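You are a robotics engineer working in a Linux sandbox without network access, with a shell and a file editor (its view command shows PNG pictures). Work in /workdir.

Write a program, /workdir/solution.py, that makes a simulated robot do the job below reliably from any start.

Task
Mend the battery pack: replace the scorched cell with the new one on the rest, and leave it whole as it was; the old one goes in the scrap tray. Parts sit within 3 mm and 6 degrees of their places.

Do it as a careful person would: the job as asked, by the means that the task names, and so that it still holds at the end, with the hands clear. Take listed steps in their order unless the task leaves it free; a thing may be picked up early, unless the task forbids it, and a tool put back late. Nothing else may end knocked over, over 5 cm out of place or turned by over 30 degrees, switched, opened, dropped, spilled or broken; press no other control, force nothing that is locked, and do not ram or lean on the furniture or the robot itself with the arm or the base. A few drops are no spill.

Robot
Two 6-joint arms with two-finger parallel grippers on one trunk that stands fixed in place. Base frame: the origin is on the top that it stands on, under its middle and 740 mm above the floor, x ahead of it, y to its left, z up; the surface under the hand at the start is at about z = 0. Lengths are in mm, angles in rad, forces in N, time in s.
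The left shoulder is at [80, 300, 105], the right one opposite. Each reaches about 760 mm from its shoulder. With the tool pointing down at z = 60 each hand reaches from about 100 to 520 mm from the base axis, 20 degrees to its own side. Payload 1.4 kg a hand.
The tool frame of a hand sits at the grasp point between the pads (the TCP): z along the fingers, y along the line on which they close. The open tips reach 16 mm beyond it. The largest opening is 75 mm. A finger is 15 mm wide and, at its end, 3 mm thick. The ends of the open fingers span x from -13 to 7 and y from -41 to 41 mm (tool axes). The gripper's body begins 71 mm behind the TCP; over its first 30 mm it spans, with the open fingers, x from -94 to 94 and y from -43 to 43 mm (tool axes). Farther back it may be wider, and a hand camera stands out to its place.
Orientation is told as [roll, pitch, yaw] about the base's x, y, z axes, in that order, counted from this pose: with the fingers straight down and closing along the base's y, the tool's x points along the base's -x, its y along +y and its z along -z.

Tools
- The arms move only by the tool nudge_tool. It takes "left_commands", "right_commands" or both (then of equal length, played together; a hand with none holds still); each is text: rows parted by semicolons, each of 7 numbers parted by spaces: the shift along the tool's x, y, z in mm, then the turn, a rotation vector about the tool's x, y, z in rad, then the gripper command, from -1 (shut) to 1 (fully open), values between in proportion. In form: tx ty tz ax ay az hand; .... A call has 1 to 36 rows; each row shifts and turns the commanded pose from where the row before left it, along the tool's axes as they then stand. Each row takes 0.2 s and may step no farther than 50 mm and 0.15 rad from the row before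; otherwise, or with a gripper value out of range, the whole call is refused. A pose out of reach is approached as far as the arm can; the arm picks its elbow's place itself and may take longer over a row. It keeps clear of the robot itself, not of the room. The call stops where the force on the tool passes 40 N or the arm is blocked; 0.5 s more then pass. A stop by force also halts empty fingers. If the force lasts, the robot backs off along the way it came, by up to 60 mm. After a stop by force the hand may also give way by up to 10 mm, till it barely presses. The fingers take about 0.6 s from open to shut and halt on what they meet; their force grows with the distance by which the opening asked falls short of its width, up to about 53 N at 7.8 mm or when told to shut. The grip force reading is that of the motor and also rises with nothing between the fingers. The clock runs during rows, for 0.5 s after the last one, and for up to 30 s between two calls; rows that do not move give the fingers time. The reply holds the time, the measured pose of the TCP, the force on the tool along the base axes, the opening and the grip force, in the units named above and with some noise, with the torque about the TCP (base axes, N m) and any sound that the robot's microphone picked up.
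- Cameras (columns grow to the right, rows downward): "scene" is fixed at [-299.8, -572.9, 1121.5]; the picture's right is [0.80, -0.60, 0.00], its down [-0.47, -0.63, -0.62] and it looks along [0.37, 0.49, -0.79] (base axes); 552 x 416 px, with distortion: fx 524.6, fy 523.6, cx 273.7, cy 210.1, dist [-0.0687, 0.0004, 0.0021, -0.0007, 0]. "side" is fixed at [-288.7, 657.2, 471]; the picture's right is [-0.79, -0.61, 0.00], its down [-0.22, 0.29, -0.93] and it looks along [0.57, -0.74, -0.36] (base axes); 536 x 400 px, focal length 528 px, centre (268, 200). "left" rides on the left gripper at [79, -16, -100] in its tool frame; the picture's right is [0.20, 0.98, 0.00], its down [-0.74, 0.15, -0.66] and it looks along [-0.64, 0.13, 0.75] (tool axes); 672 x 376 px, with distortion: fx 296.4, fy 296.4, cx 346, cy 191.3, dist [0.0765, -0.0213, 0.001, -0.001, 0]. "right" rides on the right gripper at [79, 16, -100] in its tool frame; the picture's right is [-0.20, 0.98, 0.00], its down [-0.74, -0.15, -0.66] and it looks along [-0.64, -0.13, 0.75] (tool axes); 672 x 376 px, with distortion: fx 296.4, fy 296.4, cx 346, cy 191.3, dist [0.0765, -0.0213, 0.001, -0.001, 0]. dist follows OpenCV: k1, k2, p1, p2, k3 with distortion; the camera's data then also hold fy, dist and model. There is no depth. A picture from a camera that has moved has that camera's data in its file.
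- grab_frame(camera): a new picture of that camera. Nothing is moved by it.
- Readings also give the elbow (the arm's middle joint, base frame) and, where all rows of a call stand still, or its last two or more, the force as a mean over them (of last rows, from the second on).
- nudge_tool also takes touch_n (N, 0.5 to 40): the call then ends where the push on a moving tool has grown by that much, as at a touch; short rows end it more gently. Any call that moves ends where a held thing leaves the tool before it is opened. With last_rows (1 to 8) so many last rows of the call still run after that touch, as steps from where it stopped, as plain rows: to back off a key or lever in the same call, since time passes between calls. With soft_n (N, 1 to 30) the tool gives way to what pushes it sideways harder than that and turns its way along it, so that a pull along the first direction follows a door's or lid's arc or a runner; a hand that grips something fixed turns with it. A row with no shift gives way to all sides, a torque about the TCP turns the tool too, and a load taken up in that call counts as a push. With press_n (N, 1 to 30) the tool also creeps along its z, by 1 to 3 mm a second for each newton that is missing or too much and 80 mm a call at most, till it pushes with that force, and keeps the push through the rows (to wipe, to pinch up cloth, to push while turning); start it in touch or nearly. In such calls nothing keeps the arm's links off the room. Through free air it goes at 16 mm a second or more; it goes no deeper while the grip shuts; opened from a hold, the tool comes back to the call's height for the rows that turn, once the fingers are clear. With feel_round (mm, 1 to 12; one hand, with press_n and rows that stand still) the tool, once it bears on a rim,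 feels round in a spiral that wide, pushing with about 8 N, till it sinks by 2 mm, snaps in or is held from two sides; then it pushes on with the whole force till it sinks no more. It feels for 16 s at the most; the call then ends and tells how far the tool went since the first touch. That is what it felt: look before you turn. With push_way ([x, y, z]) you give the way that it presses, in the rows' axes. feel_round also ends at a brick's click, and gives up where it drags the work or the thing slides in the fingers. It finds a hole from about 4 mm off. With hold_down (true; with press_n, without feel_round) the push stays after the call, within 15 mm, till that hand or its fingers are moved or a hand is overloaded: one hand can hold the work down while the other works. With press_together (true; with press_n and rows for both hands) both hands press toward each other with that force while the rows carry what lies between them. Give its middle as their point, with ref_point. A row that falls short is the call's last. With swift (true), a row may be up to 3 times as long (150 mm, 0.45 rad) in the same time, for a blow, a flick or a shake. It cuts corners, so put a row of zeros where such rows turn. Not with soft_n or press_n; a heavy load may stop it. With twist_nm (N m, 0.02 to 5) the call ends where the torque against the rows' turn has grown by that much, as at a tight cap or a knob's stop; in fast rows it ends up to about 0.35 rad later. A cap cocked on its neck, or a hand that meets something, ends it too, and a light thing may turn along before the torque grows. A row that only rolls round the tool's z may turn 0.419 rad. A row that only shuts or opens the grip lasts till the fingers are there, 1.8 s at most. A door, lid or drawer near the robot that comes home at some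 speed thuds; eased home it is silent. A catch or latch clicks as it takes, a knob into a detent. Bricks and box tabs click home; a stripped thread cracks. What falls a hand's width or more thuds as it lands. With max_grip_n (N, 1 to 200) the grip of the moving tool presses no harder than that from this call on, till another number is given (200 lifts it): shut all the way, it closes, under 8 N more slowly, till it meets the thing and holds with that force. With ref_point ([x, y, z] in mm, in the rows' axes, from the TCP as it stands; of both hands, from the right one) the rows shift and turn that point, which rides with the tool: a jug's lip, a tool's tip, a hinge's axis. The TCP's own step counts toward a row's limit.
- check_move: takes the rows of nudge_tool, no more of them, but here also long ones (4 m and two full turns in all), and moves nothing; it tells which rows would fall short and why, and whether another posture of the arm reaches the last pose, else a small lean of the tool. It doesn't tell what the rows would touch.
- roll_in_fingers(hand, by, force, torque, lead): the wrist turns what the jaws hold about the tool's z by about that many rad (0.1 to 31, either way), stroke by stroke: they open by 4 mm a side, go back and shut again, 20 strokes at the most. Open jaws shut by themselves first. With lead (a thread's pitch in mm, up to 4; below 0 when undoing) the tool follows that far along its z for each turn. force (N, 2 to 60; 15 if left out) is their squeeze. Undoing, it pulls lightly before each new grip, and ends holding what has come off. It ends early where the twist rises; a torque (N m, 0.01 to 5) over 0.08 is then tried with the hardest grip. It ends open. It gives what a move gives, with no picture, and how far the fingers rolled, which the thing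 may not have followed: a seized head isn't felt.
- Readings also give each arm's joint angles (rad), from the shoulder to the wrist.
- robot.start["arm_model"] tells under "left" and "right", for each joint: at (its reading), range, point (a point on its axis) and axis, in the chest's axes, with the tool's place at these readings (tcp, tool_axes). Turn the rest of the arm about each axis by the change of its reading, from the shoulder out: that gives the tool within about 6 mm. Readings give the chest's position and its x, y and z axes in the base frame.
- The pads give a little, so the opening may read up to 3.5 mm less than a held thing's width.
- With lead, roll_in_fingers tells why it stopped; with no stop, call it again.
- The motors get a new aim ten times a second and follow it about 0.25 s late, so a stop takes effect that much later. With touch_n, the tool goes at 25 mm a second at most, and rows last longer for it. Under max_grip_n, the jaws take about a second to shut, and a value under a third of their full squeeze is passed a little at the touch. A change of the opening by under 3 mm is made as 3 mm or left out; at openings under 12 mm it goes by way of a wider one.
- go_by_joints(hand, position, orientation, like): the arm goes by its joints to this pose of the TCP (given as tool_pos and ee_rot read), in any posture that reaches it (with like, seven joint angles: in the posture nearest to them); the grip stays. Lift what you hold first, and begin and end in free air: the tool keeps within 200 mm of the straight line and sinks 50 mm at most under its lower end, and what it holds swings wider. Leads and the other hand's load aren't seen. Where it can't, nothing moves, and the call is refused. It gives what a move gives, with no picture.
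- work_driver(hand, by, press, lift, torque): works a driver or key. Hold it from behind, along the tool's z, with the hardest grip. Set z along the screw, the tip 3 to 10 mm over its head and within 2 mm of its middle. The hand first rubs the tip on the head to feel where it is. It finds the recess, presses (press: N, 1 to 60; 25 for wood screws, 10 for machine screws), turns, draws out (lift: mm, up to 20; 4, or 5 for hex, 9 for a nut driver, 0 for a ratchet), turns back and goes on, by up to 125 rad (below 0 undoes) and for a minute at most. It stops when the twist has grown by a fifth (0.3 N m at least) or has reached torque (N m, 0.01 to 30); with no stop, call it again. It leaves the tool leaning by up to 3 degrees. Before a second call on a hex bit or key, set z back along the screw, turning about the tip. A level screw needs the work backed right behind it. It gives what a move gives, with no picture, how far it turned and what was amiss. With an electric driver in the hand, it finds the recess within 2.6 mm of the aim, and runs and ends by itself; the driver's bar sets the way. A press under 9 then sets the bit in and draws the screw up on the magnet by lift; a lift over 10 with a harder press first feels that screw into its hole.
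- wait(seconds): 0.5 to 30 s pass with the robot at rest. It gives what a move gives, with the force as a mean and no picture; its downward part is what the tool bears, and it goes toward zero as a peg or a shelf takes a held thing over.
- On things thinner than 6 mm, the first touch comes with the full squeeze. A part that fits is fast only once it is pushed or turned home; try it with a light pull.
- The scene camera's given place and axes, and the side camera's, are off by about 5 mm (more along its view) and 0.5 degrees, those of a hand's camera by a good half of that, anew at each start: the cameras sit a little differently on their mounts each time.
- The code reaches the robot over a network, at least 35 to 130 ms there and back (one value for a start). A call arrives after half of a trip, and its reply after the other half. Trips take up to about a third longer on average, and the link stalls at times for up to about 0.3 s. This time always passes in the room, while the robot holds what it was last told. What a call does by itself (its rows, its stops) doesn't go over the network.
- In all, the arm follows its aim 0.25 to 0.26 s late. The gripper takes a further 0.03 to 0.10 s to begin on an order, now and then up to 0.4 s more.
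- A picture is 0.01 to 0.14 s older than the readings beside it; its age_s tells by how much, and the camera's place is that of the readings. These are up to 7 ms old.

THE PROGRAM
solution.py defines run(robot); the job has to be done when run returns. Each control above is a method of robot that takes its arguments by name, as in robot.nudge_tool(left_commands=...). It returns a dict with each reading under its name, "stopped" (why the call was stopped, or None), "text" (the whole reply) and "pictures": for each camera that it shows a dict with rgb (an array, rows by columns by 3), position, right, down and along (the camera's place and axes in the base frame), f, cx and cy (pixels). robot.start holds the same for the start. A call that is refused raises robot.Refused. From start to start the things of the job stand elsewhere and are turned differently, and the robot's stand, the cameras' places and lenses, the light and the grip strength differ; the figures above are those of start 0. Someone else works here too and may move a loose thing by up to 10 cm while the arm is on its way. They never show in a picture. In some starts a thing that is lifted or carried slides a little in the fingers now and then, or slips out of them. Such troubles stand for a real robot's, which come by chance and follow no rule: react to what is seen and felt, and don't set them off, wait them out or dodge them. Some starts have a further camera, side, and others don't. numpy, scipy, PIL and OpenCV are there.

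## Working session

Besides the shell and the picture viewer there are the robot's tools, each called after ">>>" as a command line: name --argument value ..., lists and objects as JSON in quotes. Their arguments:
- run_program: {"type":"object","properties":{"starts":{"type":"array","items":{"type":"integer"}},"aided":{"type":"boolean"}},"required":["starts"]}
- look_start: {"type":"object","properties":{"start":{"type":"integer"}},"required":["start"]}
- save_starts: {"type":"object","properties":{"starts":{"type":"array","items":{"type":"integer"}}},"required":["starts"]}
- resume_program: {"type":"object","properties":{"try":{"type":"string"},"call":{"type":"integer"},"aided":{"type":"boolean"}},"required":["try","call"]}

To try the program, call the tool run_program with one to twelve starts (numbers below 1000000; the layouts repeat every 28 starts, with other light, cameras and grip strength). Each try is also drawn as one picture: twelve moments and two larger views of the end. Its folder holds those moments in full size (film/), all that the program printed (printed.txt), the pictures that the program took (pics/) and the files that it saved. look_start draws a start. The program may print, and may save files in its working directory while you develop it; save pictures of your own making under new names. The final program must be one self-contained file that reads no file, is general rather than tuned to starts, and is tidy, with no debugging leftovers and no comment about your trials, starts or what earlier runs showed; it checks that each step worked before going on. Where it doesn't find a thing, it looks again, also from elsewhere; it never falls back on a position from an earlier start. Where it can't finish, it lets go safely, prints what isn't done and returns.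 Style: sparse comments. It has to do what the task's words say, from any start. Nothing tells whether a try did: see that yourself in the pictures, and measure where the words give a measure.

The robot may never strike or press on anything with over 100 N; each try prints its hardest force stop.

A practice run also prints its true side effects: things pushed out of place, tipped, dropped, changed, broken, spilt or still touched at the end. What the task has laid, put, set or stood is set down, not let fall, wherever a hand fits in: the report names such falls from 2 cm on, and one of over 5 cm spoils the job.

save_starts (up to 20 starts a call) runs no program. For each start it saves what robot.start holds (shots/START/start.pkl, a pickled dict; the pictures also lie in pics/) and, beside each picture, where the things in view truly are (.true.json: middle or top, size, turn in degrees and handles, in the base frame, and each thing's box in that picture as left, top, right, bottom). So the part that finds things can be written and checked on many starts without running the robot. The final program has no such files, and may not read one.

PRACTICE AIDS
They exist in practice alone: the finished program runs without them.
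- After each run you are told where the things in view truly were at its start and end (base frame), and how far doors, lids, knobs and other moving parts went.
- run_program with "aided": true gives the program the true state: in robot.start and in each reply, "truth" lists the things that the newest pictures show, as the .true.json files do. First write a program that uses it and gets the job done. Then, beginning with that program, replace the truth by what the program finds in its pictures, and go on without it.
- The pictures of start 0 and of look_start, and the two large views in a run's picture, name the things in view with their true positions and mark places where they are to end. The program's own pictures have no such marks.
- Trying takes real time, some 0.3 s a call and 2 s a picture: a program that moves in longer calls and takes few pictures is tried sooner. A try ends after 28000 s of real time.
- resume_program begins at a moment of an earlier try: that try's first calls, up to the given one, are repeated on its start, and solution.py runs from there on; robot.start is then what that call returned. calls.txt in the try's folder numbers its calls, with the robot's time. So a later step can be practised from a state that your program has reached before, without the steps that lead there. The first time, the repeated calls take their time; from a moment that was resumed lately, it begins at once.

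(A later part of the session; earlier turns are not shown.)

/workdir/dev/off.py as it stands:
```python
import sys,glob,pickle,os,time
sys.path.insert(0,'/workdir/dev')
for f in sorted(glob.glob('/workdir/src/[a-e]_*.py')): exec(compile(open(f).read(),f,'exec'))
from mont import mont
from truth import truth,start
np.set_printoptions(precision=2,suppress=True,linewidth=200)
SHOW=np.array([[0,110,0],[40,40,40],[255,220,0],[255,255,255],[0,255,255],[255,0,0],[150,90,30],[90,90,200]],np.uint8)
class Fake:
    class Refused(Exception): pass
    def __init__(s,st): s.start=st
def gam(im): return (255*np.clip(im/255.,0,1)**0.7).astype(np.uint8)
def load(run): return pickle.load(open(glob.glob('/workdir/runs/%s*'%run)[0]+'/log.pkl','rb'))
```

```bash
cd /workdir && cat src/a_base.py src/b_arm.py
```

```text
"""Replaces the scorched cell of a battery pack, using both arms and their hand cameras."""
import contextlib
import itertools
import re

import cv2
import numpy as np
from scipy import ndimage
from scipy.spatial.transform import Rotation

X, Y, Z = 0, 1, 2


class Setback(Exception):
    """A step did not work, but may be tried again."""


class Shortfall(Setback):
    """The robot ended a move short of its own body or of the other arm."""


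# ---------------------------------------------------------------- geometry

def shift(x=0.0, y=0.0, z=0.0):
    T = np.eye(4)
    T[:3, 3] = x, y, z
    return T


def turn(axis, angle):
    T = np.eye(4)
    i, j = (axis + 1) % 3, (axis + 2) % 3
    T[i, i] = T[j, j] = np.cos(angle)
    T[j, i] = np.sin(angle)
    T[i, j] = -T[j, i]
    return T


def inverse(T):
    out = np.eye(4)
    out[:3, :3] = T[:3, :3].T
    out[:3, 3] = -T[:3, 3] @ T[:3, :3]
    return out


def apply(T, points):
    return np.asarray(points) @ T[:3, :3].T + T[:3, 3]


def twist(v):
    T = shift(*v[:3])
    T[:3, :3] = cv2.Rodrigues(np.array(v[3:], float))[0]
    return T


def offset(A, B):
    """The shift and rotation vector that lead from pose A to pose B, in A's axes."""
    D = inverse(A) @ B
    return np.r_[D[:3, 3], Rotation.from_matrix(D[:3, :3]).as_rotvec()]


def raised(T, height):
    return shift(z=height) @ T


def heading(T):
    return np.arctan2(T[1, 0], T[0, 0])


def norm(v):
    return np.linalg.norm(v, axis=-1)


# ---------------------------------------------------------------- kinematics

DOWN = turn(Y, np.pi)
TO_TOOL = shift(166.3, 0, -44) @ turn(Y, np.pi / 2)
AXES = Z, Y, Y, Y, Z, X
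LINKS = [shift(20), shift(z=264), shift(245, 0, 60), shift(74), shift()]
LOWER = np.array([-2.3, -1.53, -1.24, -1.53, -1.53, -2.05])
UPPER = np.array([2.3, 2.05, 1.48, 1.53, 1.53, 2.05])


def chain(side, q):
    """The frames of the six joints and of the tool."""
    frames = [shift(60, 300 * side, 105) @ turn(Z, q[0])]
    for link, axis, angle in zip(LINKS, AXES[1:], q[1:]):
        frames.append(frames[-1] @ link @ turn(axis, angle))
    return frames + [frames[-1] @ TO_TOOL]


def forward(side, q):
    return chain(side, q)[-1]


def jacobian(side, q, point=(0, 0, 0)):
    frames = chain(side, q)
    axes = np.array([F[:3, axis] for F, axis in zip(frames, AXES)])
    levers = apply(frames[-1], point) - [F[:3, 3] for F in frames[:6]]
    return np.vstack([np.cross(axes, levers).T, axes.T])


def backward(side, T):
    wrist = T @ inverse(TO_TOOL)
    w = wrist[:3, 3] - [60, 300 * side, 105]
    swing = np.arctan2(w[1], w[0])
    M = turn(Z, -swing) @ wrist
    pitch = np.arctan2(-M[2, 0], M[0, 0])
    out, up = np.hypot(w[0], w[1]) - 20 - 74 * np.cos(pitch), w[2] + 74 * np.sin(pitch)
    reach = np.hypot(out, up)
    cosine = (264 ** 2 + reach ** 2 - 245 ** 2 - 60 ** 2) / (2 * 264 * reach)
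    if abs(cosine) > 1:
        return None
    shoulder = np.arctan2(out, up) - np.arccos(cosine)
    forearm = np.arctan2(264 * np.cos(shoulder) - up, out - 264 * np.sin(shoulder)) + np.arctan2(60, 245)
    return np.array([swing, shoulder, forearm - shoulder, pitch - forearm,
                     np.arcsin(np.clip(M[1, 0], -1, 1)), np.arctan2(-M[1, 2], M[1, 1])])


def joint_room(q):
    return min((q - LOWER).min(), (UPPER - q).min())


# ---------------------------------------------------------------- moving a soft arm

STIFFNESS = np.array([80, 80, 80, 10, 10, 10]) * 1e3
FRICTION = np.array([7, 22, 19, 18, 20, 13]) * 1e-3
BACKLASH = np.array([2.7, 0.5, 0.0, 1.0, 2.0, 2.0]) * 1e-3
# An arm's calibration: joint offsets, posture-bound joint errors, backlash, base pose, camera mount.
OFFSETS, DRIFT, SLACK, BASE, MOUNT = (slice(i, i + 6) for i in range(0, 30, 6))
CALIBRATION_SPREAD = np.r_[[0.02] * 3, [0.06] * 3, np.array([1.2, 1.5, 1.5, 4, 3, 2]) * 1e-3, [8e-4] * 6,
                           [5] * 3, [0.012] * 3, [2, 2, 3], [0.006] * 3]
FINGER = np.array([(-3, 1.5, 9, 7), (-5, 3, -5, 11), (-8, 6, -22, 15), (-12, 10, -45, 21), (-38, 6, -50, 17),
                   (-15, 12, -65, 24), (-66, 8, -68, 19)])
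PALM = np.array([(-20, 18, -85, 30), (-20, -18, -85, 30), (-62, 16, -89, 30), (-62, -16, -89, 30),
                 (-42, 0, -125, 36), (-40, 0, -157, 36), (79, -16, -112, 26), (30, -8, -115, 15),
                 (-83, 0, -76, 14)] + [(x, y, -76, 14) for x in (-83, -46, -8) for y in (-31, 31)])
LIMBS = np.array([(5, 0, 50, 48), (-5, 0, 22, 52), (195, 0, 60, 38), (145, 0, 60, 38), (95, 0, 60, 38),
                  (45, 0, 50, 42), (0, 0, 0, 48), (0, 0, 195, 42), (0, 0, 130, 42), (0, 0, 65, 42)])
SPHERE_FRAMES = [6] * (2 * len(FINGER) + len(PALM)) + [4, 3, 2, 2, 2, 2, 2, 1, 1, 1]
# The robot counts an arm as blocked that lags much farther behind its aim than this.
LONGEST_LAG, WIDEST_LAG = 104, np.repeat([0.172, 0.33], 3)
JOINT_SETS = [list(s) for n in range(1, 7) for s in itertools.combinations(range(6), n)]


def read_pose(reply, name):
    roll, pitch, yaw = reply[name + '_ee_rot']
    return shift(*reply[name + '_tool_pos']) @ turn(Z, yaw) @ turn(Y, pitch) @ turn(X, roll) @ DOWN


class Arm:
    def __init__(self, robot, name, side):
        self.robot, self.name, self.side = robot, name, side
        self.calibration = np.zeros(30)
        self.lead = np.array([FRICTION, -FRICTION])
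        self.gap = np.zeros(6)
        self.q = self.aim = self.read_joints(robot.start)
        self.other, self.in_step = None, False
        self.width = self.opening = robot.start[name + '_gripper_width']
        self.sounds, self.gain = '', np.ones(3)
        self.held_width = self.weight = self.force = 0
        picture = robot.start['pictures'][name]
        u, _, v = np.linalg.svd(np.array([picture[k] for k in ('right', 'down', 'along')]).T)
        camera = shift(*picture['position'])
        camera[:3, :3] = u @ v
        self.mount = inverse(forward(side, self.q)) @ camera

    def read_joints(self, reply):
        r, s = reply[self.name + '_joint angles'], self.side
        q = np.array([-s * r[0], r[1], r[3] - np.pi / 2, r[4], s * (r[5] - np.pi / 2), -s * r[6]])
        T = forward(s, q)
        weights = np.repeat([1 / 0.15, 1 / 0.001], 3)
        error = (offset(T, read_pose(reply, self.name)).reshape(2, 3) @ T[:3, :3].T).ravel() * weights
        J = jacobian(s, q) * weights[:, None]
        return q + np.linalg.solve(J.T @ J + np.eye(6) / 0.0006 ** 2, J.T @ error)

    def refresh(self, reply):
        q = self.read_joints(reply)
        self.gap = np.clip(self.gap + (q - self.q) / BACKLASH.max(), -1, 1)
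        self.q, self.width = q, reply[self.name + '_gripper_width']
        self.sounds += str(reply.get('heard') or '')

    def bias(self, gap=None, change=0):
        c = self.calibration + change
        return c[OFFSETS] + c[DRIFT] - (BACKLASH + c[SLACK]) * (self.gap if gap is None else gap)

    def pose(self, q=None, gap=None, change=0):
        """Where the tool truly is at the joint readings q."""
        base = twist((self.calibration + change)[BASE])
        return base @ forward(self.side, (self.q if q is None else q) + self.bias(gap, change))

    def spheres(self, q=None, width=None):
        """Centres and radii that cover the arm: where it truly is, and where the robot takes it to be."""
        q = self.q if q is None else q
        frames = np.array([twist(self.calibration[BASE]) @ chain(self.side, q + self.bias()), chain(self.side, q)])
        finger = FINGER + [0, (self.width if width is None else width) / 2, 0, 0]
        balls = np.vstack([finger, finger * [1, -1, 1, 1], PALM * [1, self.side, 1, 1], LIMBS])
        spheres = (frames[:, SPHERE_FRAMES] @ (balls * [1, 1, 1, 0] + [0, 0, 0, 1])[..., None])[..., 0]
        spheres[..., 3] = balls[:, 3]
        return spheres

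    def joints(self, T):
        """The joint readings that put the tool at T, or None."""
        q = backward(self.side, inverse(twist(self.calibration[BASE])) @ T)
        return None if q is None or joint_room(q - self.bias()) < 0 else q - self.bias()

    def send(self, aims, still=1):
        """Commands joint aims as rows, and keeps account of the commanded pose that they add up to."""
        stops = [self.aim]
        for aim in np.clip(np.reshape(aims, (-1, 6)), LOWER, UPPER):
            step = offset(forward(self.side, stops[-1]), forward(self.side, aim))
            stops += list(np.linspace(stops[-1], aim, int(max(norm(step[:3]) / 42, norm(step[3:]) / 0.13)) + 2)[1:])
        stops += stops[-1:] * still
        for i in range(0, len(stops) - 1, 36):
            self.command(stops[i:i + 37])

    def command(self, stops):
        poses, grip = [forward(self.side, q) for q in stops], np.clip(self.opening / 37.5 - 1, -1, 1)
        rows = [offset(a, b) for a, b in zip(poses, poses[1:])]
        text = '; '.join(' '.join('%.5f' % v for v in (*row, grip)) for row in rows)
        try:
            reply = self.robot.nudge_tool(**{self.name + '_commands': text})
        except self.robot.Refused:
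            self.in_step = False
            raise Setback('the %s arm refused a move' % self.name) from None
        self.refresh(reply)
        self.other.refresh(reply)
        self.aim, lost = stops[-1], self.emptied()
        for arm in self, self.other:
            if reply['stopped'] or lost:
                arm.in_step = False
            if reply['stopped']:
                arm.aim, arm.force = arm.q, 0
        if lost and not reply['stopped']:
            self.aim, self.force = self.q + self.leading(0), 0
        if lost or reply['stopped']:
            raise Setback('the %s hand %s' % (self.name, 'lost its load' if lost else 'was held up'))
        if short := re.search(r'out of reach.*?row (\d+).*?short by ([\d.]+) mm', reply['text']):
            row = min(int(short[1]), len(rows))
            missing = min(1, float(short[2]) / (norm(rows[row - 1][:3]) + 0.1))
            self.aim, self.in_step = stops[row] + (stops[row - 1] - stops[row]) * missing, False
            raise Shortfall('the %s arm came too near the rest of the robot' % self.name)

    def reset_aim(self):
        """Makes the robot's commanded pose known again; needs free air."""
        T = forward(self.side, np.clip(self.q, LOWER, UPPER))
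        angles = Rotation.from_matrix((T @ DOWN)[:3, :3]).as_euler('xyz')
        try:
            self.refresh(self.robot.go_by_joints(hand=self.name, position=T[:3, 3].tolist(),
                                                 orientation=angles.tolist()))
            self.aim, self.in_step = backward(self.side, T), True
        except self.robot.Refused:
            pass

    def grip(self, opening):
        self.opening, self.held_width, self.weight = opening, 0, 0
        self.send([], still=4)
        self.held_width = self.width if opening == 0 else 0

    def emptied(self):
        return self.width < self.held_width - 5

    def let_go(self):
        """Opens the fingers, but not so far that they wedge themselves between walls."""
        width = self.width
        self.grip(min(width + 14, 75))
        if self.width < self.opening - 2:
            self.grip((width + self.width) / 2 + 0.7)

    def leading(self, way):
        """How far the aim has to lead each joint to move it up, down or, at way 0, not at all."""
        return self.lead.mean(0) + way * (self.lead[0] - self.lead[1]) / 2 + self.give(self.q, self.weight)

    def give(self, q, force):
        return jacobian(self.side, q)[2] * force / STIFFNESS

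    def learn_lead(self, way, extra=0):
        seen = np.clip((self.aim - self.q - self.give(self.q, self.weight) + extra) * way, 0, 2.5 * FRICTION) * way
        for j in np.flatnonzero(way * self.in_step):
            self.lead[int(way[j] < 0), j] += 0.35 * (seen[j] - self.lead[int(way[j] < 0), j])

    def follow(self, path, pace=30, free=True):
        """Runs through joint waypoints at about `pace` mm a row."""
        path = np.array([self.q] + list(path))
        poses = [forward(self.side, q) for q in path]
        steps = np.array([offset(a, b) for a, b in zip(poses, poses[1:])])
        along = np.r_[0, np.cumsum(np.maximum(norm(steps[:, :3]), 280 * norm(steps[:, 3:])) + 1e-6)]
        count = np.arange(int(along[-1] / pace) + 3) + 1
        speed = np.minimum(1, np.minimum(count / 2.5, count[::-1] / 4))
        marks = np.cumsum(speed) / speed.sum() * along[-1]
        stops = np.array([np.interp(marks, along, joint) for joint in path.T]).T
        rates = np.diff(stops, axis=0, prepend=[self.q])
        ways = np.clip(rates / (0.08 * abs(rates).max(1, keepdims=True) + 1e-4), -1, 1)
        self.force = 0
        self.send(stops + self.leading(ways))
        way = np.trunc(ways[-1])
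        self.gap = np.where(way != 0, way, self.gap)
        if free and along[-1] > 10:
            self.learn_lead(way)

    def line(self, goal, pace=20, free=True):
        start = self.pose()
        step = offset(start, goal)
        path = [self.joints(start @ twist(step * t)) for t in np.linspace(0, 1, int(norm(step[:3]) / 8) + 2)[1:]]
        if any(q is None for q in path):
            raise Setback('a pose is out of reach')
        self.follow(path, pace, free)

    def settle(self, goal, tolerance, points=((0, 0, 0),), tries=5):
        """Trims single joints till the given tool points are in place; the others rest on their friction."""
        def error():
            T = self.pose()
            spin = T[:3, :3] @ offset(T, goal)[3:]
            return (apply(goal, points) - apply(T, points)) * [1, 1, 0.4], spin * 25

        for _ in range(tries):
            gaps, spin = error()
            if max(norm(gaps).max(), norm(spin)) < tolerance:
                return True
            blocks = [jacobian(self.side, self.q + self.bias(), p) for p in points]
            J = np.vstack([b[:3] * [[1], [1], [0.4]] for b in blocks] + [blocks[0][3:] * 25])
            wanted = np.r_[gaps.ravel(), spin]
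            options = []
            for chosen in JOINT_SETS:
                step = np.zeros(6)
                step[chosen] = np.linalg.lstsq(J[:, chosen], wanted, rcond=None)[0]
                noise = np.sum((J[:, chosen] * 0.0007) ** 2) + np.sum((J * step * 0.12) ** 2)
                options.append((np.sum((wanted - J @ step) ** 2) + noise, step))
            step = min(options, key=lambda option: option[0])[1]
            way, before = np.sign(step), self.q
            step += abs(way) * (way - self.gap) * (BACKLASH + self.calibration[SLACK])
            self.send([self.q + step + self.leading(way) - way * 0.001])
            self.learn_lead(way, way * 0.002 * (way * (self.q - before) < 0.0007))
        gaps, spin = error()
        return max(norm(gaps).max(), norm(spin)) < tolerance

    def dip(self, depth, rows=3):
        """Goes down by the shoulder alone, which is more repeatable than a move of all joints."""
        way = np.eye(6)[1]
        step = way * depth / -jacobian(self.side, self.q)[2, 1]
        self.send([self.q + self.leading(way) + step * t for t in np.linspace(0, 1, rows + 1)])

    def pushing(self, q, force):
        """The aim at which the tool, held up at q, pushes upward with that force, and the share that can be had."""
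        give = self.give(q, force)
        lead = self.leading(0) + give + 0.5 * FRICTION * np.clip(give / 0.02, -1, 1)
        lag = norm(apply(forward(self.side, q + lead) - forward(self.side, q), [0, 0, -60]))
        room = np.minimum(np.where(lead > 0, UPPER - q, q - LOWER).clip(0) + 0.03, WIDEST_LAG)
        share = 1 / max(1, lag / LONGEST_LAG, (abs(lead) / room).max())
        return q + share * lead, share

    def push(self, force, q=None, rows=3):
        """Pushes as hard as asked, or else as hard as the robot allows."""
        aim, self.force = self.pushing(self.q if q is None else q, force)[0], force
        with contextlib.suppress(Shortfall):
            self.send(np.linspace(self.aim, aim, rows + 1)[1:])

    def ease_off(self):
        if self.force:
            self.send(np.linspace(self.aim, self.q + self.leading(0), 4)[1:])
            self.force = 0
```

```bash
cd /workdir && sed -n 1,330p src/g_task.py
```

```text
# ---------------------------------------------------------------- the job

SURVEY = [(-0.15, 1.95), (0.25, 1.0), (0, -1.0), (0.1, -1.9)]
WORTH_MOVING, MISSES_IN_A_ROW, MISSES_IN_ALL = 1.0, 10, 40
LID_TRIES = [(0, 0.3), (0, 0.3), (0, 1.4), (0, -0.8), (1.2, 0.3), (-1.2, 0.3)]
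TRAY_SEATS = [(0, shift(z=13) @ turn(Z, angle)) for angle in np.arange(12) * np.pi / 6]


class Job:
    def __init__(self, robot):
        self.robot = robot
        self.arms = left, right = [Arm(robot, 'left', 1), Arm(robot, 'right', -1)]
        left.other, right.other = right, left
        self.scene = Scene(self.arms)
        self.done, self.origin, self.benches, self.misses = set(), None, [], 0

    # Looking

    def look(self, arm, wanted=(), pictures=None):
        view = View((pictures or self.robot.grab_frame(camera=arm.name)['pictures'])[arm.name], arm)
        self.scene.observe(view, [self.scene.root(part) for part in wanted])
        return view

    def confirm(self, arm, part):
        view, root = self.look(arm, [part]), self.scene.root(part)
        if root.seen is not view:
            root.seen = None
            raise Setback('the %s is not where it was' % root.name)

    def survey(self, wanted, pictures=None):
        """Looks all over the table from above."""
        scene = self.scene
        first = [scene.shell] * (scene.shell in wanted)
        views = [self.look(arm, first, pictures) for arm in self.arms if pictures]
        for arm in self.arms:
            self.go_home(arm)
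        for arm in self.arms:
            for wrist in SURVEY:
                arm.follow([mirrored(arm, np.r_[-0.65, -0.25, -0.27, 1.48, wrist])], 40)
                views.append(self.look(arm, first))
            self.go_home(arm)
        for view in views:
            scene.age(view.arm, view.q)
            for part in wanted:
                if part is not scene.shell:
                    scene.track(view, part, part.seen is None)
            scene.chart(view)

    def view_of(self, point, eyes, across=False):
        """Looks at a point from a side other than those of the earlier looks."""
        cost, *plan = plan_view(self.scene, point, eyes, across)
        if cost > UNFIT:
            raise Setback('there is no place to look from')
        arm, q = plan
        self.go_home(arm.other)
        self.travel(arm, q)
        eyes.append((arm.pose() @ arm.mount)[:3, 3])
        return arm

    def find(self, part):
        part, eyes = self.scene.root(part), []
        while part.seen is None and part.local is not None and len(eyes) < 3:
            point = self.scene.pose(part)[:3, 3]
            if plan_view(self.scene, point, eyes, False)[0] > UNFIT:
                break
            self.look(self.view_of(point, eyes), [part])
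        if part.seen is None:
            self.survey([part])
        if part.seen is None:
            raise Setback('the %s is not to be seen' % part.name)

    def inspect(self):
        """Tells which bay holds the scorched cell, and which way each cell points."""
        scene, eyes = self.scene, []
        votes = np.zeros((len(BAYS), 3, HIDDEN + 1))
        scene.put(scene.contents, scene.shell, shift(), SEATED)
        self.find(scene.shell)
        for x in (0, 70, -70, 0):
            view = self.look(self.view_of(apply(scene.pose(scene.shell), [x, 0, 12]), eyes, True), [scene.shell])
            facing = offset(scene.pose(scene.shell) @ BAYS[0], scene.camera(view))[1:3]
            y, z = 8.5 * facing / norm(facing)
            for i, bay in enumerate(BAYS):
                votes[i] += [scene.shares(view, bay[0, 3] + np.linspace(*span, 8), (y - 3, y, y + 3), 12 + z)
                             for span in ((-20, 20), (27, 31), (-31, -27))]
            seen = votes[..., :HIDDEN].sum(2)
            shares = votes / (seen[..., None] + 0.01)
            teal, ways = shares[:, 0, TEAL], shares[:, 1, RED] - shares[:, 2, RED]
            if seen.min() > 0.5 and (teal < 0.3).sum() == 1 and abs(ways).min() > 0.3:
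                for cell, i in zip([scene.old] + scene.cells, np.argsort(teal)):
                    cell.seat = BAYS[i] @ turn(Z, np.pi * (ways[i] < 0))
                    scene.put(cell, scene.shell, cell.seat, SEATED * [4, 1, 1, 1, 1, 1])
                scene.new.seat, scene.contents.parent, scene.contents.local = scene.old.seat, None, None
                return scene.track(view, scene.shell, True)
        scene.shell.seen = None
        raise Setback('the scorched cell was not made out')

    # Moving

    def travel(self, arm, q):
        if q is None:
            raise Setback('a pose is out of reach')
        arm.follow(Space(self.scene, arm, max(arm.width, arm.opening)).path(q), 25 if self.scene.load(arm) else 38)

    def go_home(self, arm):
        if not arm.in_step:
            arm.reset_aim()
        if abs(arm.q - mirrored(arm, HOME)).max() > 0.1:
            arm.opening = 0
            self.travel(arm, mirrored(arm, HOME))

    def over(self, arm, T, height):
        """A load comes and goes straight up and down, an empty hand along its fingers."""
        return (raised if self.scene.load(arm) else backed)(T, height)

    def rise(self, arm, height=HOVER, leave=raised):
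        goals = (leave(arm.pose(), height * share) for share in (1, 0.8, 0.6, 0.4))
        arm.line(next((goal for goal in goals if arm.joints(goal) is not None), arm.pose()), 12, free=False)

    def hover(self, arm, part, tool, height=HOVER):
        """Brings the tool over its pose in the part's frame, following the part by sight."""
        scene = self.scene
        scene.target = arm, scene.pose(part) @ tool
        high = arm.joints(self.over(arm, scene.pose(part) @ tool, height + 25))
        extra = 25 * (not scene.load(arm) and Space(scene, arm, arm.opening).cost(high) < 2)
        for _ in range(4):
            self.travel(arm, arm.joints(self.over(arm, scene.pose(part) @ tool, height + extra)))
            self.confirm(arm, part)
            goal = scene.pose(part) @ tool
            if Space(scene, arm, arm.width, scene.shell, True, part).work(goal, exits=()) > UNFIT:
                raise Setback('the %s has to be reached another way' % part.name)
            error = offset(self.over(arm, goal, height + extra), arm.pose())
            if norm(error[:3]) < 12 and norm(error[3:]) < 0.1:
                return
        raise Setback('the hand did not come to rest over the %s' % part.name)

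    def descend(self, arm, part, tool, height, tolerance):
        for first in (True, False):
            before = self.over(arm, self.scene.pose(part) @ tool, height)
            arm.line(before, 12)
            if self.look(arm, [part]) is self.scene.root(part).seen or not first:
                break
            arm.line(self.over(arm, self.scene.pose(part) @ tool, HOVER), 12)
            self.confirm(arm, part)
        goal = self.over(arm, self.scene.pose(part) @ tool, height)
        if norm((goal - before)[:3, 3]) > 12:
            raise Setback('the %s has moved' % part.name)
        arm.settle(goal, tolerance)

    # Handling

    def close_on(self, arm, part, tool, opening):
        scene, arm.opening = self.scene, opening
        self.hover(arm, part, tool)
        self.descend(arm, part, tool, 22, 1.2)
        arm.line(scene.pose(part) @ tool, 8)
        arm.settle(scene.pose(part) @ tool, 1.5, tries=3)
        if norm(offset(scene.pose(part) @ tool, arm.pose())[:3]) > (6 if part.round and not part.parent else 4):
            raise Setback('the fingers did not get round the %s' % part.name)
        arm.grip(0)
        if not -4 < arm.width - part.width(tool) < 2:
            arm.held_width = 0
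            raise Setback('the fingers missed the %s' % part.name)
        scene.shake(scene.root(part), 1.5)

    def held_as(self, arm, part, grasp, local):
        """Where the part lies in the fingers that have just shut on it."""
        error = offset(arm.pose() @ inverse(grasp), self.scene.pose(part))
        closing = abs(local[1, :3]).round()
        return local @ twist(error * np.r_[1 - closing, closing])

    def take(self, arm, part, local):
        self.scene.bare |= self.scene.distances(self.scene.family(part)) < 15
        self.scene.put(part, arm, local, IN_HAND)
        arm.weight, part.dropped = part.weight, False

    def release(self, arm, parent, local, spread):
        arm.ease_off()
        self.scene.put(self.scene.load(arm), parent, local, spread)
        arm.let_go()
        self.rise(arm)

    def came_free(self, arm):
        with contextlib.suppress(Setback):
            low = HOVER + 25 - arm.pose()[2, 3]
            if not self.scene.load(arm) and arm.opening == 0 and arm.width > 5:
                arm.let_go()
            if low > 15:
                self.rise(arm, low, raised if self.scene.load(arm) else backed)
            return True

    def withdraw(self):
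        """Brings both hands up into free air, a pulling one first."""
        order = sorted(self.arms, key=lambda arm: -arm.force)
        for arm in order:
            with contextlib.suppress(Setback):
                arm.ease_off()
        stuck = [arm for arm in order if not self.came_free(arm)]
        for arm in stuck:
            with contextlib.suppress(Setback):
                if arm.other not in stuck:
                    self.go_home(arm.other)
            self.came_free(arm)
        for arm in self.arms:
            if not arm.in_step:
                arm.reset_aim()

    def goal_cost(self, arm, part, local, base, seats):
        return min(plan_place(self.scene, arm, part, local, base, seats)[0], RELAY) if seats else 0

    def best_grasp(self, part, pose, base, seats):
        return plan_pick(self.scene, part, pose, lambda arm, local: self.goal_cost(arm, part, local, base, seats))

    def pick(self, part, base=None, seats=()):
        """Takes a loose part, if possible so that it can go straight to one of the seats."""
        self.find(part)
        cost, *plan = self.best_grasp(part, self.scene.pose(part), base, seats)
        if cost > UNFIT and part.round:
            cost, *plan = plan_pick(self.scene, part, self.scene.pose(part), lambda arm, local: 0, far_grasps)
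        if cost > UNFIT:
            part.seen = None
            raise Setback('the %s is out of reach' % part.name)
        arm, grasp, local = plan
        self.go_home(arm.other)
        self.close_on(arm, part, grasp, opening_for(part, grasp))
        self.take(arm, part, self.held_as(arm, part, grasp, local))
        if part is self.scene.shell:
            self.origin = self.origin or (arm, arm.q, part.local)
        self.rise(arm)

    def hold_down(self, arm, part, hold, opening):
        arm.opening = opening
        if opening:
            self.close_on(arm, part, hold, opening)
        else:
            self.hover(arm, part, hold)
            self.descend(arm, part, hold, 12, 1.0)
            arm.line(raised(self.scene.pose(part) @ hold, -2), 6, free=False)
        arm.push(-HARDEST, rows=5)

    def pull_out(self, part, base=None, seats=()):
        """One hand holds the pack down while the other pulls the part out of its seat."""
        scene = self.scene
        self.find(scene.shell)
        cost, *plan = plan_pull(scene, part, lambda arm, local: self.goal_cost(arm, part, local, base, seats) / 6)
        if cost > UNFIT:
            self.done.discard(scene.shell)
            raise Setback('both hands do not fit in at the %s' % part.name)
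        puller, grasp, local, (held, hold, opening) = plan
        holder = puller.other
        self.go_home(puller)
        self.hold_down(holder, held, hold, opening)
        self.close_on(puller, part, grasp, opening_for(part, grasp))
        gap = (holder.pose() - scene.pose(held) @ hold)[:3, 3]
        if norm(gap[:2]) > 13 or gap[2] < -18:
            raise Setback('the holding fingers slid off')
        local, q, start = self.held_as(puller, part, grasp, local), puller.q, puller.pose()
        pressed = holder.pose()[2, 3]
        try:
            for force in np.linspace(0, HARDEST, 10)[2:]:
                puller.push(force, q, 2)
                lift, yielded = puller.pose()[2, 3] - start[2, 3], holder.pose()[2, 3] - pressed
                if lift > 22 or yielded > 4:
                    break
        finally:
            if puller.emptied():
                scene.drop(part)
        if lift < 22 + 2.2 * max(yielded, 0):
            scene.tight = True
            self.done.discard(scene.shell)
            raise Setback('the %s sits too tight' % part.name)
        self.take(puller, part, local)
        with contextlib.suppress(Shortfall):
            puller.line(raised(start, HOVER), 15, free=False)
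        self.withdraw()
        scene.shake(scene.shell, 3)
        self.look(holder, [scene.shell])

    def lay_down(self, arm, base, seat):
        """Sets the held part down on the table or in the tray."""
        scene, part = self.scene, self.scene.load(arm)
        if base:
            self.hover(arm, base, seat @ inverse(part.local))
        else:
            scene.target = arm, seat @ inverse(part.local)
            self.travel(arm, arm.joints(raised(seat @ inverse(part.local), HOVER)))
            self.look(arm, [part])
        goal = scene.pose(base) @ seat @ inverse(part.local)
        arm.line(raised(goal, 10), 10)
        arm.settle(raised(goal, 10), 2.5, apply(part.local, part.ends()), 3)
        arm.line(raised(goal, -4), 5, free=False)
        floor = part.lowest(goal @ part.local)
        if (scene.pose(part) - goal @ part.local)[2, 3] > 13:
            scene.bare &= norm(MAP - goal[:3, 3] * [1, 1, 0]) > 30
            raise Setback('something lies under the %s' % part.name)
        self.release(arm, None, raised(part.flat(scene.pose(part)), floor), LAID)
        self.look(arm, [part])

    def park(self, part, base=None, seats=()):
        """Lays the held part on bare table, from where it can go on to one of the seats."""
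        scene, arm = self.scene, part.parent
        self.go_home(arm.other)
        space, options = Space(scene, arm, arm.width + 14, alone=True), []
        near = scene.pose(part)
        if seats:
            near = shift(*([330, 0, 0] - near[:3, 3])) @ near
        elif part in scene.clips:
            near = scene.pose(scene.shell) @ shift(2.2 * part.seat[0, 3])
        for cost, spot in free_spots(scene, part, near)[:2000]:
            if len(options) == 40:
                break
            cost += space.work(spot @ inverse(part.local))
            if cost < UNFIT:
                options.append((cost, spot))
        if seats:
            options = [(cost + self.best_grasp(part, spot, base, seats)[0], spot) for cost, spot in options]
        cost, *spot = cheapest(options)
        if cost > UNFIT:
            raise Setback('there is no room to put the %s down' % part.name)
        self.lay_down(arm, None, *spot)

    def set_down_here(self, part):
        """Lowers the held part till it meets whatever lies below, and lets go."""
        arm, start = part.parent, part.parent.pose()
        for depth in np.arange(10, part.lowest(self.scene.pose(part)) + 20, 10):
            arm.line(raised(start, -depth), 5, free=False)
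            if (arm.pose() - start)[2, 3] + depth > 12:
                break
        self.release(arm, None, self.scene.pose(part), ASKEW)

    def fetch(self, part, base, seats):
```

```bash
cd /workdir && sed -n 330,606p src/g_task.py
```

```text
    def fetch(self, part, base, seats):
        """Gets the part into a hand that can take it to a seat, by way of the table if need be."""
        for _ in range(4):
            if base:
                self.find(base)
            if part.parent not in self.arms:
                self.pick(part, base, seats)
            cost, *seat = plan_place(self.scene, part.parent, part, part.local, base, seats)
            if cost < RELAY:
                self.go_home(part.parent.other)
                return part.parent, *seat
            self.park(part, base, seats)
        raise Setback('no grasp takes the %s to its place' % part.name)

    def move(self, part, seats, base=None):
        arm, seat = self.fetch(part, base, seats)
        self.lay_down(arm, base, seat)

    def lower(self, arm, part, seat, entry, clearance):
        """Lowers the held part so that it is exactly over its seat at the height where it enters."""
        goal = self.scene.pose(self.scene.shell) @ seat @ inverse(part.local)
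        q = arm.joints(raised(goal, entry))
        if q is None:
            raise Setback('a pose is out of reach')
        q[1] += clearance / jacobian(arm.side, q)[2, 1]
        arm.line(arm.pose(q), 10)
        arm.settle(arm.pose(q), 0.5, apply(part.local, part.ends()), 8)
        arm.dip(clearance + 4, 4)

    def misfit(self, part, seat):
        """How far the part's ends are from their places in the pack."""
        pose = inverse(self.scene.pose(self.scene.shell) @ seat) @ self.scene.pose(part)
        return apply(pose, part.ends()) - part.ends()

    def press_in(self, arm, part, seat, force):
        scene, arm.sounds = self.scene, ''
        arm.line(scene.pose(scene.shell) @ seat @ inverse(part.local), 4, free=False)
        q = arm.q
        for share in (0.35, 0.6, 0.8, 1) if force > 10 else (1,):
            if not arm.sounds:
                arm.push(-force * share, q, 2)
        arm.push(-3)
        scene.shake(scene.shell, 1)
        scene.P = scene.loosened(part, SLID / 5, arm.pose())

    # Steps

    def bring_pack(self):
        """Puts the pack where both hands can work on it, unless it lies well enough."""
        pack = self.scene.shell
        if pack.parent is None:
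            self.find(pack)
            self.benches = plan_bench(self.scene)
        if pack.parent or self.benches[0][0] > WORTH_MOVING:
            self.move(pack, self.benches)
        self.done.add(pack)

    def take_off_clip(self):
        scene = self.scene
        if scene.shell not in self.done:
            self.bring_pack()
        clips = [clip for clip in scene.clips if clip.parent is scene.shell]
        self.pull_out(min(clips, key=lambda clip: plan_pull(scene, clip)[0]))

    def return_pack(self):
        scene, (arm, q, local) = self.scene, self.origin
        spots = [(0, scene.shell.flat(arm.pose(q) @ local))]
        if on_map(scene.distances([scene.tray]), apply(spots[0][1], np.linspace(*scene.shell.ends()))).min() < 20:
            spots = free_spots(scene, scene.shell, spots[0][1], 3)[:20]
        self.move(scene.shell, spots)
        self.origin = None

    def take_off_lid(self):
        scene, lid = self.scene, self.scene.lid
        self.pick(lid, None, varied(lid, free_spots(scene, lid, scene.pose(lid)), 80, 30))

    def scrap_old_cell(self):
        self.move(self.scene.old, TRAY_SEATS, self.scene.tray)
        self.done.add(self.scene.old)

    def check_tray(self):
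        scene = self.scene
        scene.tray.seen = scene.old.seen = None
        self.find(scene.tray)
        self.find(scene.old)
        inside = abs(offset(scene.pose(scene.tray), scene.pose(scene.old))[:3]) < (52, 37, 30)
        if not inside.all():
            self.done.remove(scene.old)
            raise Setback('the scorched cell is not in the tray')
        self.done.add(scene.tray)

    def insert_new_cell(self):
        scene, cell = self.scene, self.scene.new
        arm, seat = self.fetch(cell, scene.shell, [(0, cell.seat)])
        self.hover(arm, scene.shell, seat @ inverse(cell.local))
        self.descend(arm, scene.shell, seat @ inverse(cell.local), 22, 2)
        self.lower(arm, cell, seat, 12, 7)
        self.press_in(arm, cell, seat, 30)
        self.release(arm, scene.shell, seat, SEATED)
        self.check_new_cell()

    def check_new_cell(self):
        """Measures the height of the cell's ends from the side."""
        scene, cell = self.scene, self.scene.new
        arm = self.view_of(scene.pose(cell)[:3, 3], [], True)
        scene.put(cell, scene.shell, cell.seat, SEATED * [5, 2, 20, 1, 100, 10])
        if self.look(arm, [cell]) is not cell.seen or self.misfit(cell, cell.seat)[:, 2].max() > 3:
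            raise Setback('the new cell is not home')
        scene.put(cell, scene.shell, cell.seat, SEATED * [4, 1, 2, 1, 10, 1])
        self.done.add(cell)

    def press_new_cell(self):
        """Presses on the higher end of a cell that has not gone home."""
        scene, cell = self.scene, self.scene.new
        place = np.clip(300 * cell.local[2, 0], -15, 15)
        scene.put(cell, scene.shell, cell.seat, SEATED)
        spaces = [Space(scene, arm, 0, scene.shell, alone=True) for arm in self.arms]
        holds = [hold for _, hold, _ in presses_on(cell, range(-20, 21, 10))]
        cost, arm, hold = cheapest((space.work(scene.pose(cell) @ hold, -FIRM, [backed]) + abs(hold[0, 3] - place) / 8,
                                    space.arm, hold) for space in spaces for hold in holds)
        if cost > UNFIT:
            raise Setback('the new cell is out of reach')
        self.go_home(arm.other)
        self.hold_down(arm, cell, raised(hold, 4), 0)
        self.withdraw()
        self.check_new_cell()

    def close_lid(self):
        scene, lid = self.scene, self.scene.lid
        arm, seat = self.fetch(lid, scene.shell, [(0, lid.seat)])
        self.hover(arm, scene.shell, plan_aside(scene, arm, seat @ inverse(lid.local)), 0)
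        arm.line(raised(scene.pose(scene.shell) @ seat @ inverse(lid.local), 30), 12)
        x, y = LID_TRIES[self.misses % len(LID_TRIES)]
        way = scene.plug.local[1, 1] if scene.plug in scene.known() else (-1) ** self.misses
        self.lower(arm, lid, shift(x, way * y) @ seat, 8, 10)
        # The rim may catch on the connector: it slides off that, or else the clips draw it off.
        self.press_in(arm, lid, shift(y=-2.5 * way) @ seat, 8)
        self.look(arm, [lid])
        if self.misfit(lid, seat)[:, 2].max() > 4.5:
            raise Setback('the lid did not go on')
        self.release(arm, scene.shell, seat, SEATED)
        self.done.add(lid)

    def stand_up(self, clip):
        """Gives a fallen clip a quarter turn: the hand takes it leaning one way and sets it down leaning the other."""
        scene, pose = self.scene, self.scene.pose(clip)
        axis = pose[:3, 1] if pose[2, 2] < -0.7 else np.cross(pose[:3, 2], [0, 0, 1])
        clip.handle = inverse(pose) @ raised(shift(*pose[:3, 3]) @ turn(Z, np.arctan2(-axis[0], axis[1])), 3)
        seats = [(cost / 2 + 5 * left, clip.resting(shift(*spot[:3, 3]) @ turn(Z, angle) @ turn(Y, np.pi / 2 - left)
                                                    @ inverse(clip.handle)))
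                 for cost, spot in varied(clip, free_spots(scene, clip, pose), 90, 6)
                 for angle in np.arange(12) * np.pi / 6 for left in (0.15, 0.3)]
        self.move(clip, seats)

    def stands(self, clip):
        self.find(clip)
        clip.handle = np.eye(4)
        return self.scene.pose(clip)[2, 2] > 0.7

    def retrieve(self, part):
        """Goes on with a part that has slipped on its way out of the pack."""
        scene = self.scene
        self.find(part)
        pose = inverse(scene.pose(scene.shell) @ part.seat) @ scene.pose(part)
        if part is scene.lid:
            self.take_off_lid()
        elif norm(pose[:3, 3] * [1, 1, 0.5]) < 7 and abs(pose[0, 0]) > 0.97:
            scene.put(part, scene.shell, part.seat, SEATED * 3)
            part.dropped = False
        elif part is scene.old:
            self.scrap_old_cell()
        elif self.stands(part):
            self.pick(part)
        else:
            self.stand_up(part)

    def clip_on(self, clip):
        scene, pack = self.scene, self.scene.shell
        if clip.parent is None and not self.stands(clip):
            return self.stand_up(clip)
        arm, seat = self.fetch(clip, pack, [(0, clip.seat)] + [(4, clip.seat @ turn(Z, np.pi))] * (self.misses > 3))
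        self.hover(arm, pack, seat @ inverse(clip.local))
        for x, y in (0, 0), (0, 0), (1.5, 1), (-1.5, -1):
            self.descend(arm, pack, seat @ inverse(clip.local), 30, 3)
            self.lower(arm, clip, shift(x, y) @ seat, 22, 7)
            arm.line(raised(scene.pose(pack) @ shift(x) @ seat @ inverse(clip.local), 4), 6, free=False)
            if self.misfit(clip, seat)[:, 2].mean() < 13:
                self.look(arm, [pack])
                arm.settle(raised(scene.pose(pack) @ shift(x) @ seat @ inverse(clip.local), 3), 0.8)
                self.press_in(arm, clip, shift(x) @ seat, HARDEST)
                if arm.sounds:
                    self.done.add(clip)
                    return self.release(arm, pack, seat, SEATED * 3)
            scene.P = scene.loosened(clip, SLID / 5, arm.pose())
        raise Setback('a clip did not snap home')

    def next_step(self):
        """What is to be done next, in words and as a function; None when all is done."""
        scene = self.scene
        held = next((part for part in scene.parts if part.parent in self.arms), None)
        if scene.new not in self.done:
            if held in [scene.lid] + scene.clips:
                return 'put the %s aside' % held.name, lambda: self.park(held)
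            for part in [scene.lid, scene.old] + scene.clips:
                if part.dropped:
                    return 'take up the fallen %s' % part.name, lambda: self.retrieve(part)
            if any(clip.parent is scene.shell for clip in scene.clips):
                return 'take off a clip', self.take_off_clip
            if scene.lid.parent is scene.shell:
                return 'take off the lid', self.take_off_lid
            if scene.old.seat is None:
                return 'find the scorched cell', self.inspect
            if scene.old.parent is scene.shell:
                return 'take out the scorched cell', lambda: self.pull_out(scene.old, scene.tray, TRAY_SEATS)
            if scene.old not in self.done:
                return 'lay the scorched cell in the tray', self.scrap_old_cell
            if scene.new.parent is scene.shell:
                return 'press the new cell home', self.press_new_cell
            return 'put in the new cell', self.insert_new_cell
        if scene.lid not in self.done:
            return 'put on the lid', self.close_lid
        for clip in sorted(scene.clips, key=lambda clip: clip is not held):
            if clip not in self.done:
                return 'put on a clip', lambda: self.clip_on(clip)
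        if self.origin is not None:
            return 'put the pack back', self.return_pack
        if scene.old not in self.done:
            return 'lay the scorched cell in the tray', self.scrap_old_cell
        if scene.tray not in self.done:
            return 'check the tray', self.check_tray

    def recover(self):
        scene = self.scene
        for arm in self.arms:
            if arm.emptied():
                arm.held_width = arm.weight = 0
                if scene.load(arm):
                    scene.drop(scene.load(arm))
        self.withdraw()
        if scene.shell.local is not None:
            scene.shake(scene.shell, 3)

    def attempt(self, task, action):
        scene = self.scene
        scene.target = None
        try:
            action()
            scene.failed, self.misses = [], 0
        except (Setback, np.linalg.LinAlgError) as setback:
            print('Could not %s this time: %s.' % (task, setback))
            scene.failed += [scene.target] if scene.target else []
            self.misses += 1
            self.recover()

    def finish(self):
        """Sets down whatever is still held, at worst where it is, and takes both hands away."""
        for arm in self.arms:
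            for action in [self.park] * 3 + [self.set_down_here] * 2:
                if part := self.scene.load(arm):
                    self.attempt('set the %s down' % part.name, lambda: action(part))
        for arm in self.arms * 2:
            if not self.scene.load(arm):
                self.attempt('take the %s hand away' % arm.name, lambda: self.go_home(arm))

    def run(self):
        wanted = [self.scene.shell, self.scene.tray, self.scene.new]
        self.attempt('look around', lambda: self.survey(wanted, self.robot.start['pictures']))
        setbacks = 0
        while (step := self.next_step()) and self.misses < MISSES_IN_A_ROW and setbacks < MISSES_IN_ALL:
            self.attempt(*step)
            setbacks += self.misses > 0
        self.finish()
        print('Not done: %s, and all that follows.' % step[0] if step else 'The pack is mended.')


def run(robot):
    Job(robot).run()
```

```bash
cd /workdir && ls runs | tail -30; cat runs/044_start2063/printed.txt | head -40; cat dev/self.py; cat dev/cm2.py; cat dev/p2.py
```

```text
041_start2026
042_start2027
042_start2028
042_start2029
042_start2030
042_start2031
042_start2032
042_start2033
042_start2034
042_start2035
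042_start2037
043_start2027
043_start2028
043_start2032
043_start2035
043_start2037
044_start2036
044_start2038
044_start2039
044_start2040
044_start2041
044_start2042
044_start2043
044_start2044
044_start2049
044_start2051
044_start2063
044_start2065
045_start2035
046_start2035
Could not take off a clip this time: the right arm came too near the rest of the robot.
Could not take off a clip this time: the right arm came too near the rest of the robot.
Could not take off a clip this time: the right arm came too near the rest of the robot.
Could not take off a clip this time: the right arm came too near the rest of the robot.
Could not take off a clip this time: the right arm came too near the rest of the robot.
Could not take off a clip this time: the right arm came too near the rest of the robot.
Could not take off a clip this time: the right arm came too near the rest of the robot.
Could not take off a clip this time: the right arm came too near the rest of the robot.
Could not take off a clip this time: the right arm came too near the rest of the robot.
Could not take off a clip this time: the right arm came too near the rest of the robot.
Could not take off a clip this time: the right arm came too near the rest of the robot.
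Not done: take off a clip, and all that follows.
exec(open('/workdir/dev/rv.py').read().replace("__main__","x"))
names=['f+%d'%i for i in range(7)]+['f-%d'%i for i in range(7)]+['palm%s'%(tuple(int(v) for v in p[:3]),) for p in PALM]+['limb%d'%i for i in range(10)]
for run,n in [('036_start16',315),('036_start16',324),('036_start19',55),('036_start19',154),('037_start19',50),('037_start19',148),('043_start2035',51),('043_start2035',66),('043_start2035',164)]:
    C=calls(run); k,kw,o=C[n]; J=blank(run); arm=J.arms['right_commands' in kw]; arm.refresh(o)
    s=arm.spheres()[1]; beside=norm(s[:,None,:2]-COLUMNS[:,:2])-COLUMNS[:,2]; g=np.maximum(beside,s[:,2:3]-COLUMNS[:,3])-s[:,3:]
    print(run,n,arm.name,arm.q,'w',arm.width)
    print('    ',[(c,names[g[:-3,c].argmin()],round(g[:-3,c].min()),s[g[:-3,c].argmin(),:3].round()) for c in range(3) if g[:-3,c].min()<150])
    own=norm(s[:-9,None,:3]-s[None,-3:,:3])-s[:-9,None,3]-s[None,-3:,3]; print('     own upper arm',names[own.min(1).argmin()],round(own.min()))
exec(open('/workdir/dev/rv.py').read().replace("__main__","x"))
import re
D=pickle.load(open(folder('046')+'/d.pkl','rb')); J=blank('043_start2035'); L,R=J.arms
names=['f%d'%i for i in range(7)]*2+['p%d'%i for i in range(len(PALM))]+['l%d'%i for i in range(10)]
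res={}
for d in D:
    m=re.search(r'row (\d+)',d['text']); path=d['path']
    q=(path[int(m[1])]+path[int(m[1])-1])/2 if m else path[-1]; b=R.spheres(q,d['width'])[1,:-3]
    why=re.search(r"would meet ([\w' ]+)|joint|far",d['text']); why=why[0][-12:] if why else ('ok' if not m else d['text'][:80])
    g=norm(b[:,None,:2]-COLUMNS[:,:2])-COLUMNS[:,2]; g=np.maximum(g,b[:,2:3]-COLUMNS[:,3])-b[:,3:]; i,j=np.unravel_index(g.argmin(),g.shape)
    res.setdefault((d['width'],why,j),[]).append('%.0f %s z%.0f a%.0f'%(g.min(),names[i],b[i,2],np.degrees(np.arctan2(*(b[i,:2]-COLUMNS[j,:2])[::-1]))))
for k,v in sorted(res.items()): v=sorted(v,key=lambda s:float(s.split()[0])); print(k,len(v),', '.join(v[:22] if k[1]=='ok' else v[::max(1,len(v)//28)]+v[-1:]))
import os
# kinematic dry run of the task logic
exec(open('/workdir/dev/p1.py').read().split("if __name__")[0].replace("exec(open('/workdir/dev/off.py').read().replace('[a-e]_','[a-f]_'))","exec(open('/workdir/dev/off.py').read().replace('[a-e]_','[a-g]_'))"))
import traceback
ROWS=[0]; LOG=[]
def follow(s,path,pace=30,free=True):
    P=[s.pose(q)[:3,3] for q in [s.q]+list(path)]; ROWS[0]+=norm(np.diff(P,axis=0)).sum()/pace+6; s.q=path[-1].copy(); s.force=0; s.width=s.held_width or s.opening
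Arm.follow=follow
Arm.send=lambda s,*a,**k:None
Arm.settle=lambda s,*a,**k:True
def dip(s,d,rows=3): s.q=s.q+np.eye(6)[1]*d/-jacobian(s.side,s.q)[2,1]
Arm.dip=dip
def push(s,f,q=None,rows=3):
    s.force=f
    if f<-33 and not s.weight_ or f>15: LOG.append('%.0fN'%(np.sign(f)*35*s.pushing(s.q,np.sign(f)*35)[1]))
    if f>14: s.q=s.joints(raised(s.pose(),25))
    if f<-20: s.sounds='snap'
Arm.push=push; Arm.weight_=0
h0=Job.hold_down
def hd(s,arm,part,hold,o):
    if not o: LOG.append('press%s%s'%(arm.name[0],ang(part.local@hold)))
    LOG.append('@%.0f'%apply(part.local@hold,[0,0,12])[0]); h0(s,arm,part,hold,o)
Job.hold_down=hd
def grip(s,o): s.opening=o; s.width=o or s.expect; s.held_width=0 if o else s.width
Arm.grip=grip
Arm.reset_aim=lambda s:setattr(s,'in_step',True)
g0=Job.close_on
def grasp(s,arm,part,g,o): arm.expect=part.width(g)-1; LOG.append('%s:%s%s'%(part.name[:3],arm.name[0],ang(g).replace(',+0)',')').replace(',-0)',')'))); g0(s,arm,part,g,o)
Job.close_on=grasp
l0=Job.lay_down
def lay(s,arm,base,seat): T=s.scene.pose(base)@seat; LOG.append('>%.0f,%.0f|%.0f'%(*T[:2,3],np.degrees(heading(T)))); l0(s,arm,base,seat)
Job.lay_down=lay
def look(s,arm,wanted=()):
    for p in wanted: s.scene.root(p).seen=p.seen=1
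    return 1
Job.look=look
def inspect(s):
    S=s.scene; s.view_of(S.pose(S.shell)[:3,3],[]); order=list(RNG.permutation(4)); f=np.pi*RNG.integers(2)
    for c,i in zip([S.old]+S.cells,order): c.seat=BAYS[i]@turn(Z,f); S.put(c,S.shell,c.seat,SEATED)
    S.new.seat=S.old.seat
Job.inspect=inspect
Job.survey=lambda s,*a:None
p0=Space.path
def path(s,goal):
    t=time.time(); p=p0(s,goal); w=max(s.cost(q) for q in p)
    if time.time()-t>.5 or w>2.5: LOG.append('[path %.1fs %.1f]'%(time.time()-t,w))
    return p
Space.path=path
c0=Job.close_lid
def cl(s):
    if os.environ.get('DUMP'):
        scene,lid=s.scene,s.scene.lid; arm,seat=s.fetch(lid,scene.shell,[(0,lid.seat)]); sp=Space(scene,arm,arm.width,alone=True)
        for x in (0,-40,40):
          print(x,[(y,round(sp.work(scene.pose(scene.shell)@shift(x,y)@seat@inverse(lid.local)),1),round(sp.cost(arm.joints(raised(scene.pose(scene.shell)@shift(x,y)@seat@inverse(lid.local),35))),1)) for y in (-70,-45,-25,0,25,45,70)])
        raise SystemExit
    c0(s)
Job.close_lid=cl
i0=Setback.__init__
def si(s,*a):
    LOG.append("\n!%s %s\n"%(a[0],[f.name+":%d"%f.lineno for f in traceback.extract_stack()[-6:-1]])); i0(s,*a)
Setback.__init__=si
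for s in eval(sys.argv[1]):
    RNG=np.random.default_rng(s+(int(sys.argv[2]) if len(sys.argv)>2 else 0)); S=fake(s); J=Job(Fake(start(s))); J.scene,J.arms=S,S.arms; LOG.clear(); ROWS[0]=0; t=time.time()
    for p in S.parts: p.seen=1
    J.survey=lambda *a:None; J.robot.start.setdefault('pictures',None)
    try: J.run()
    except Exception: print(traceback.format_exc()[-700:])
    print(s,'%.0fs cpu, %.0fs moving'%(time.time()-t,ROWS[0]*.2),' '.join(LOG))
```

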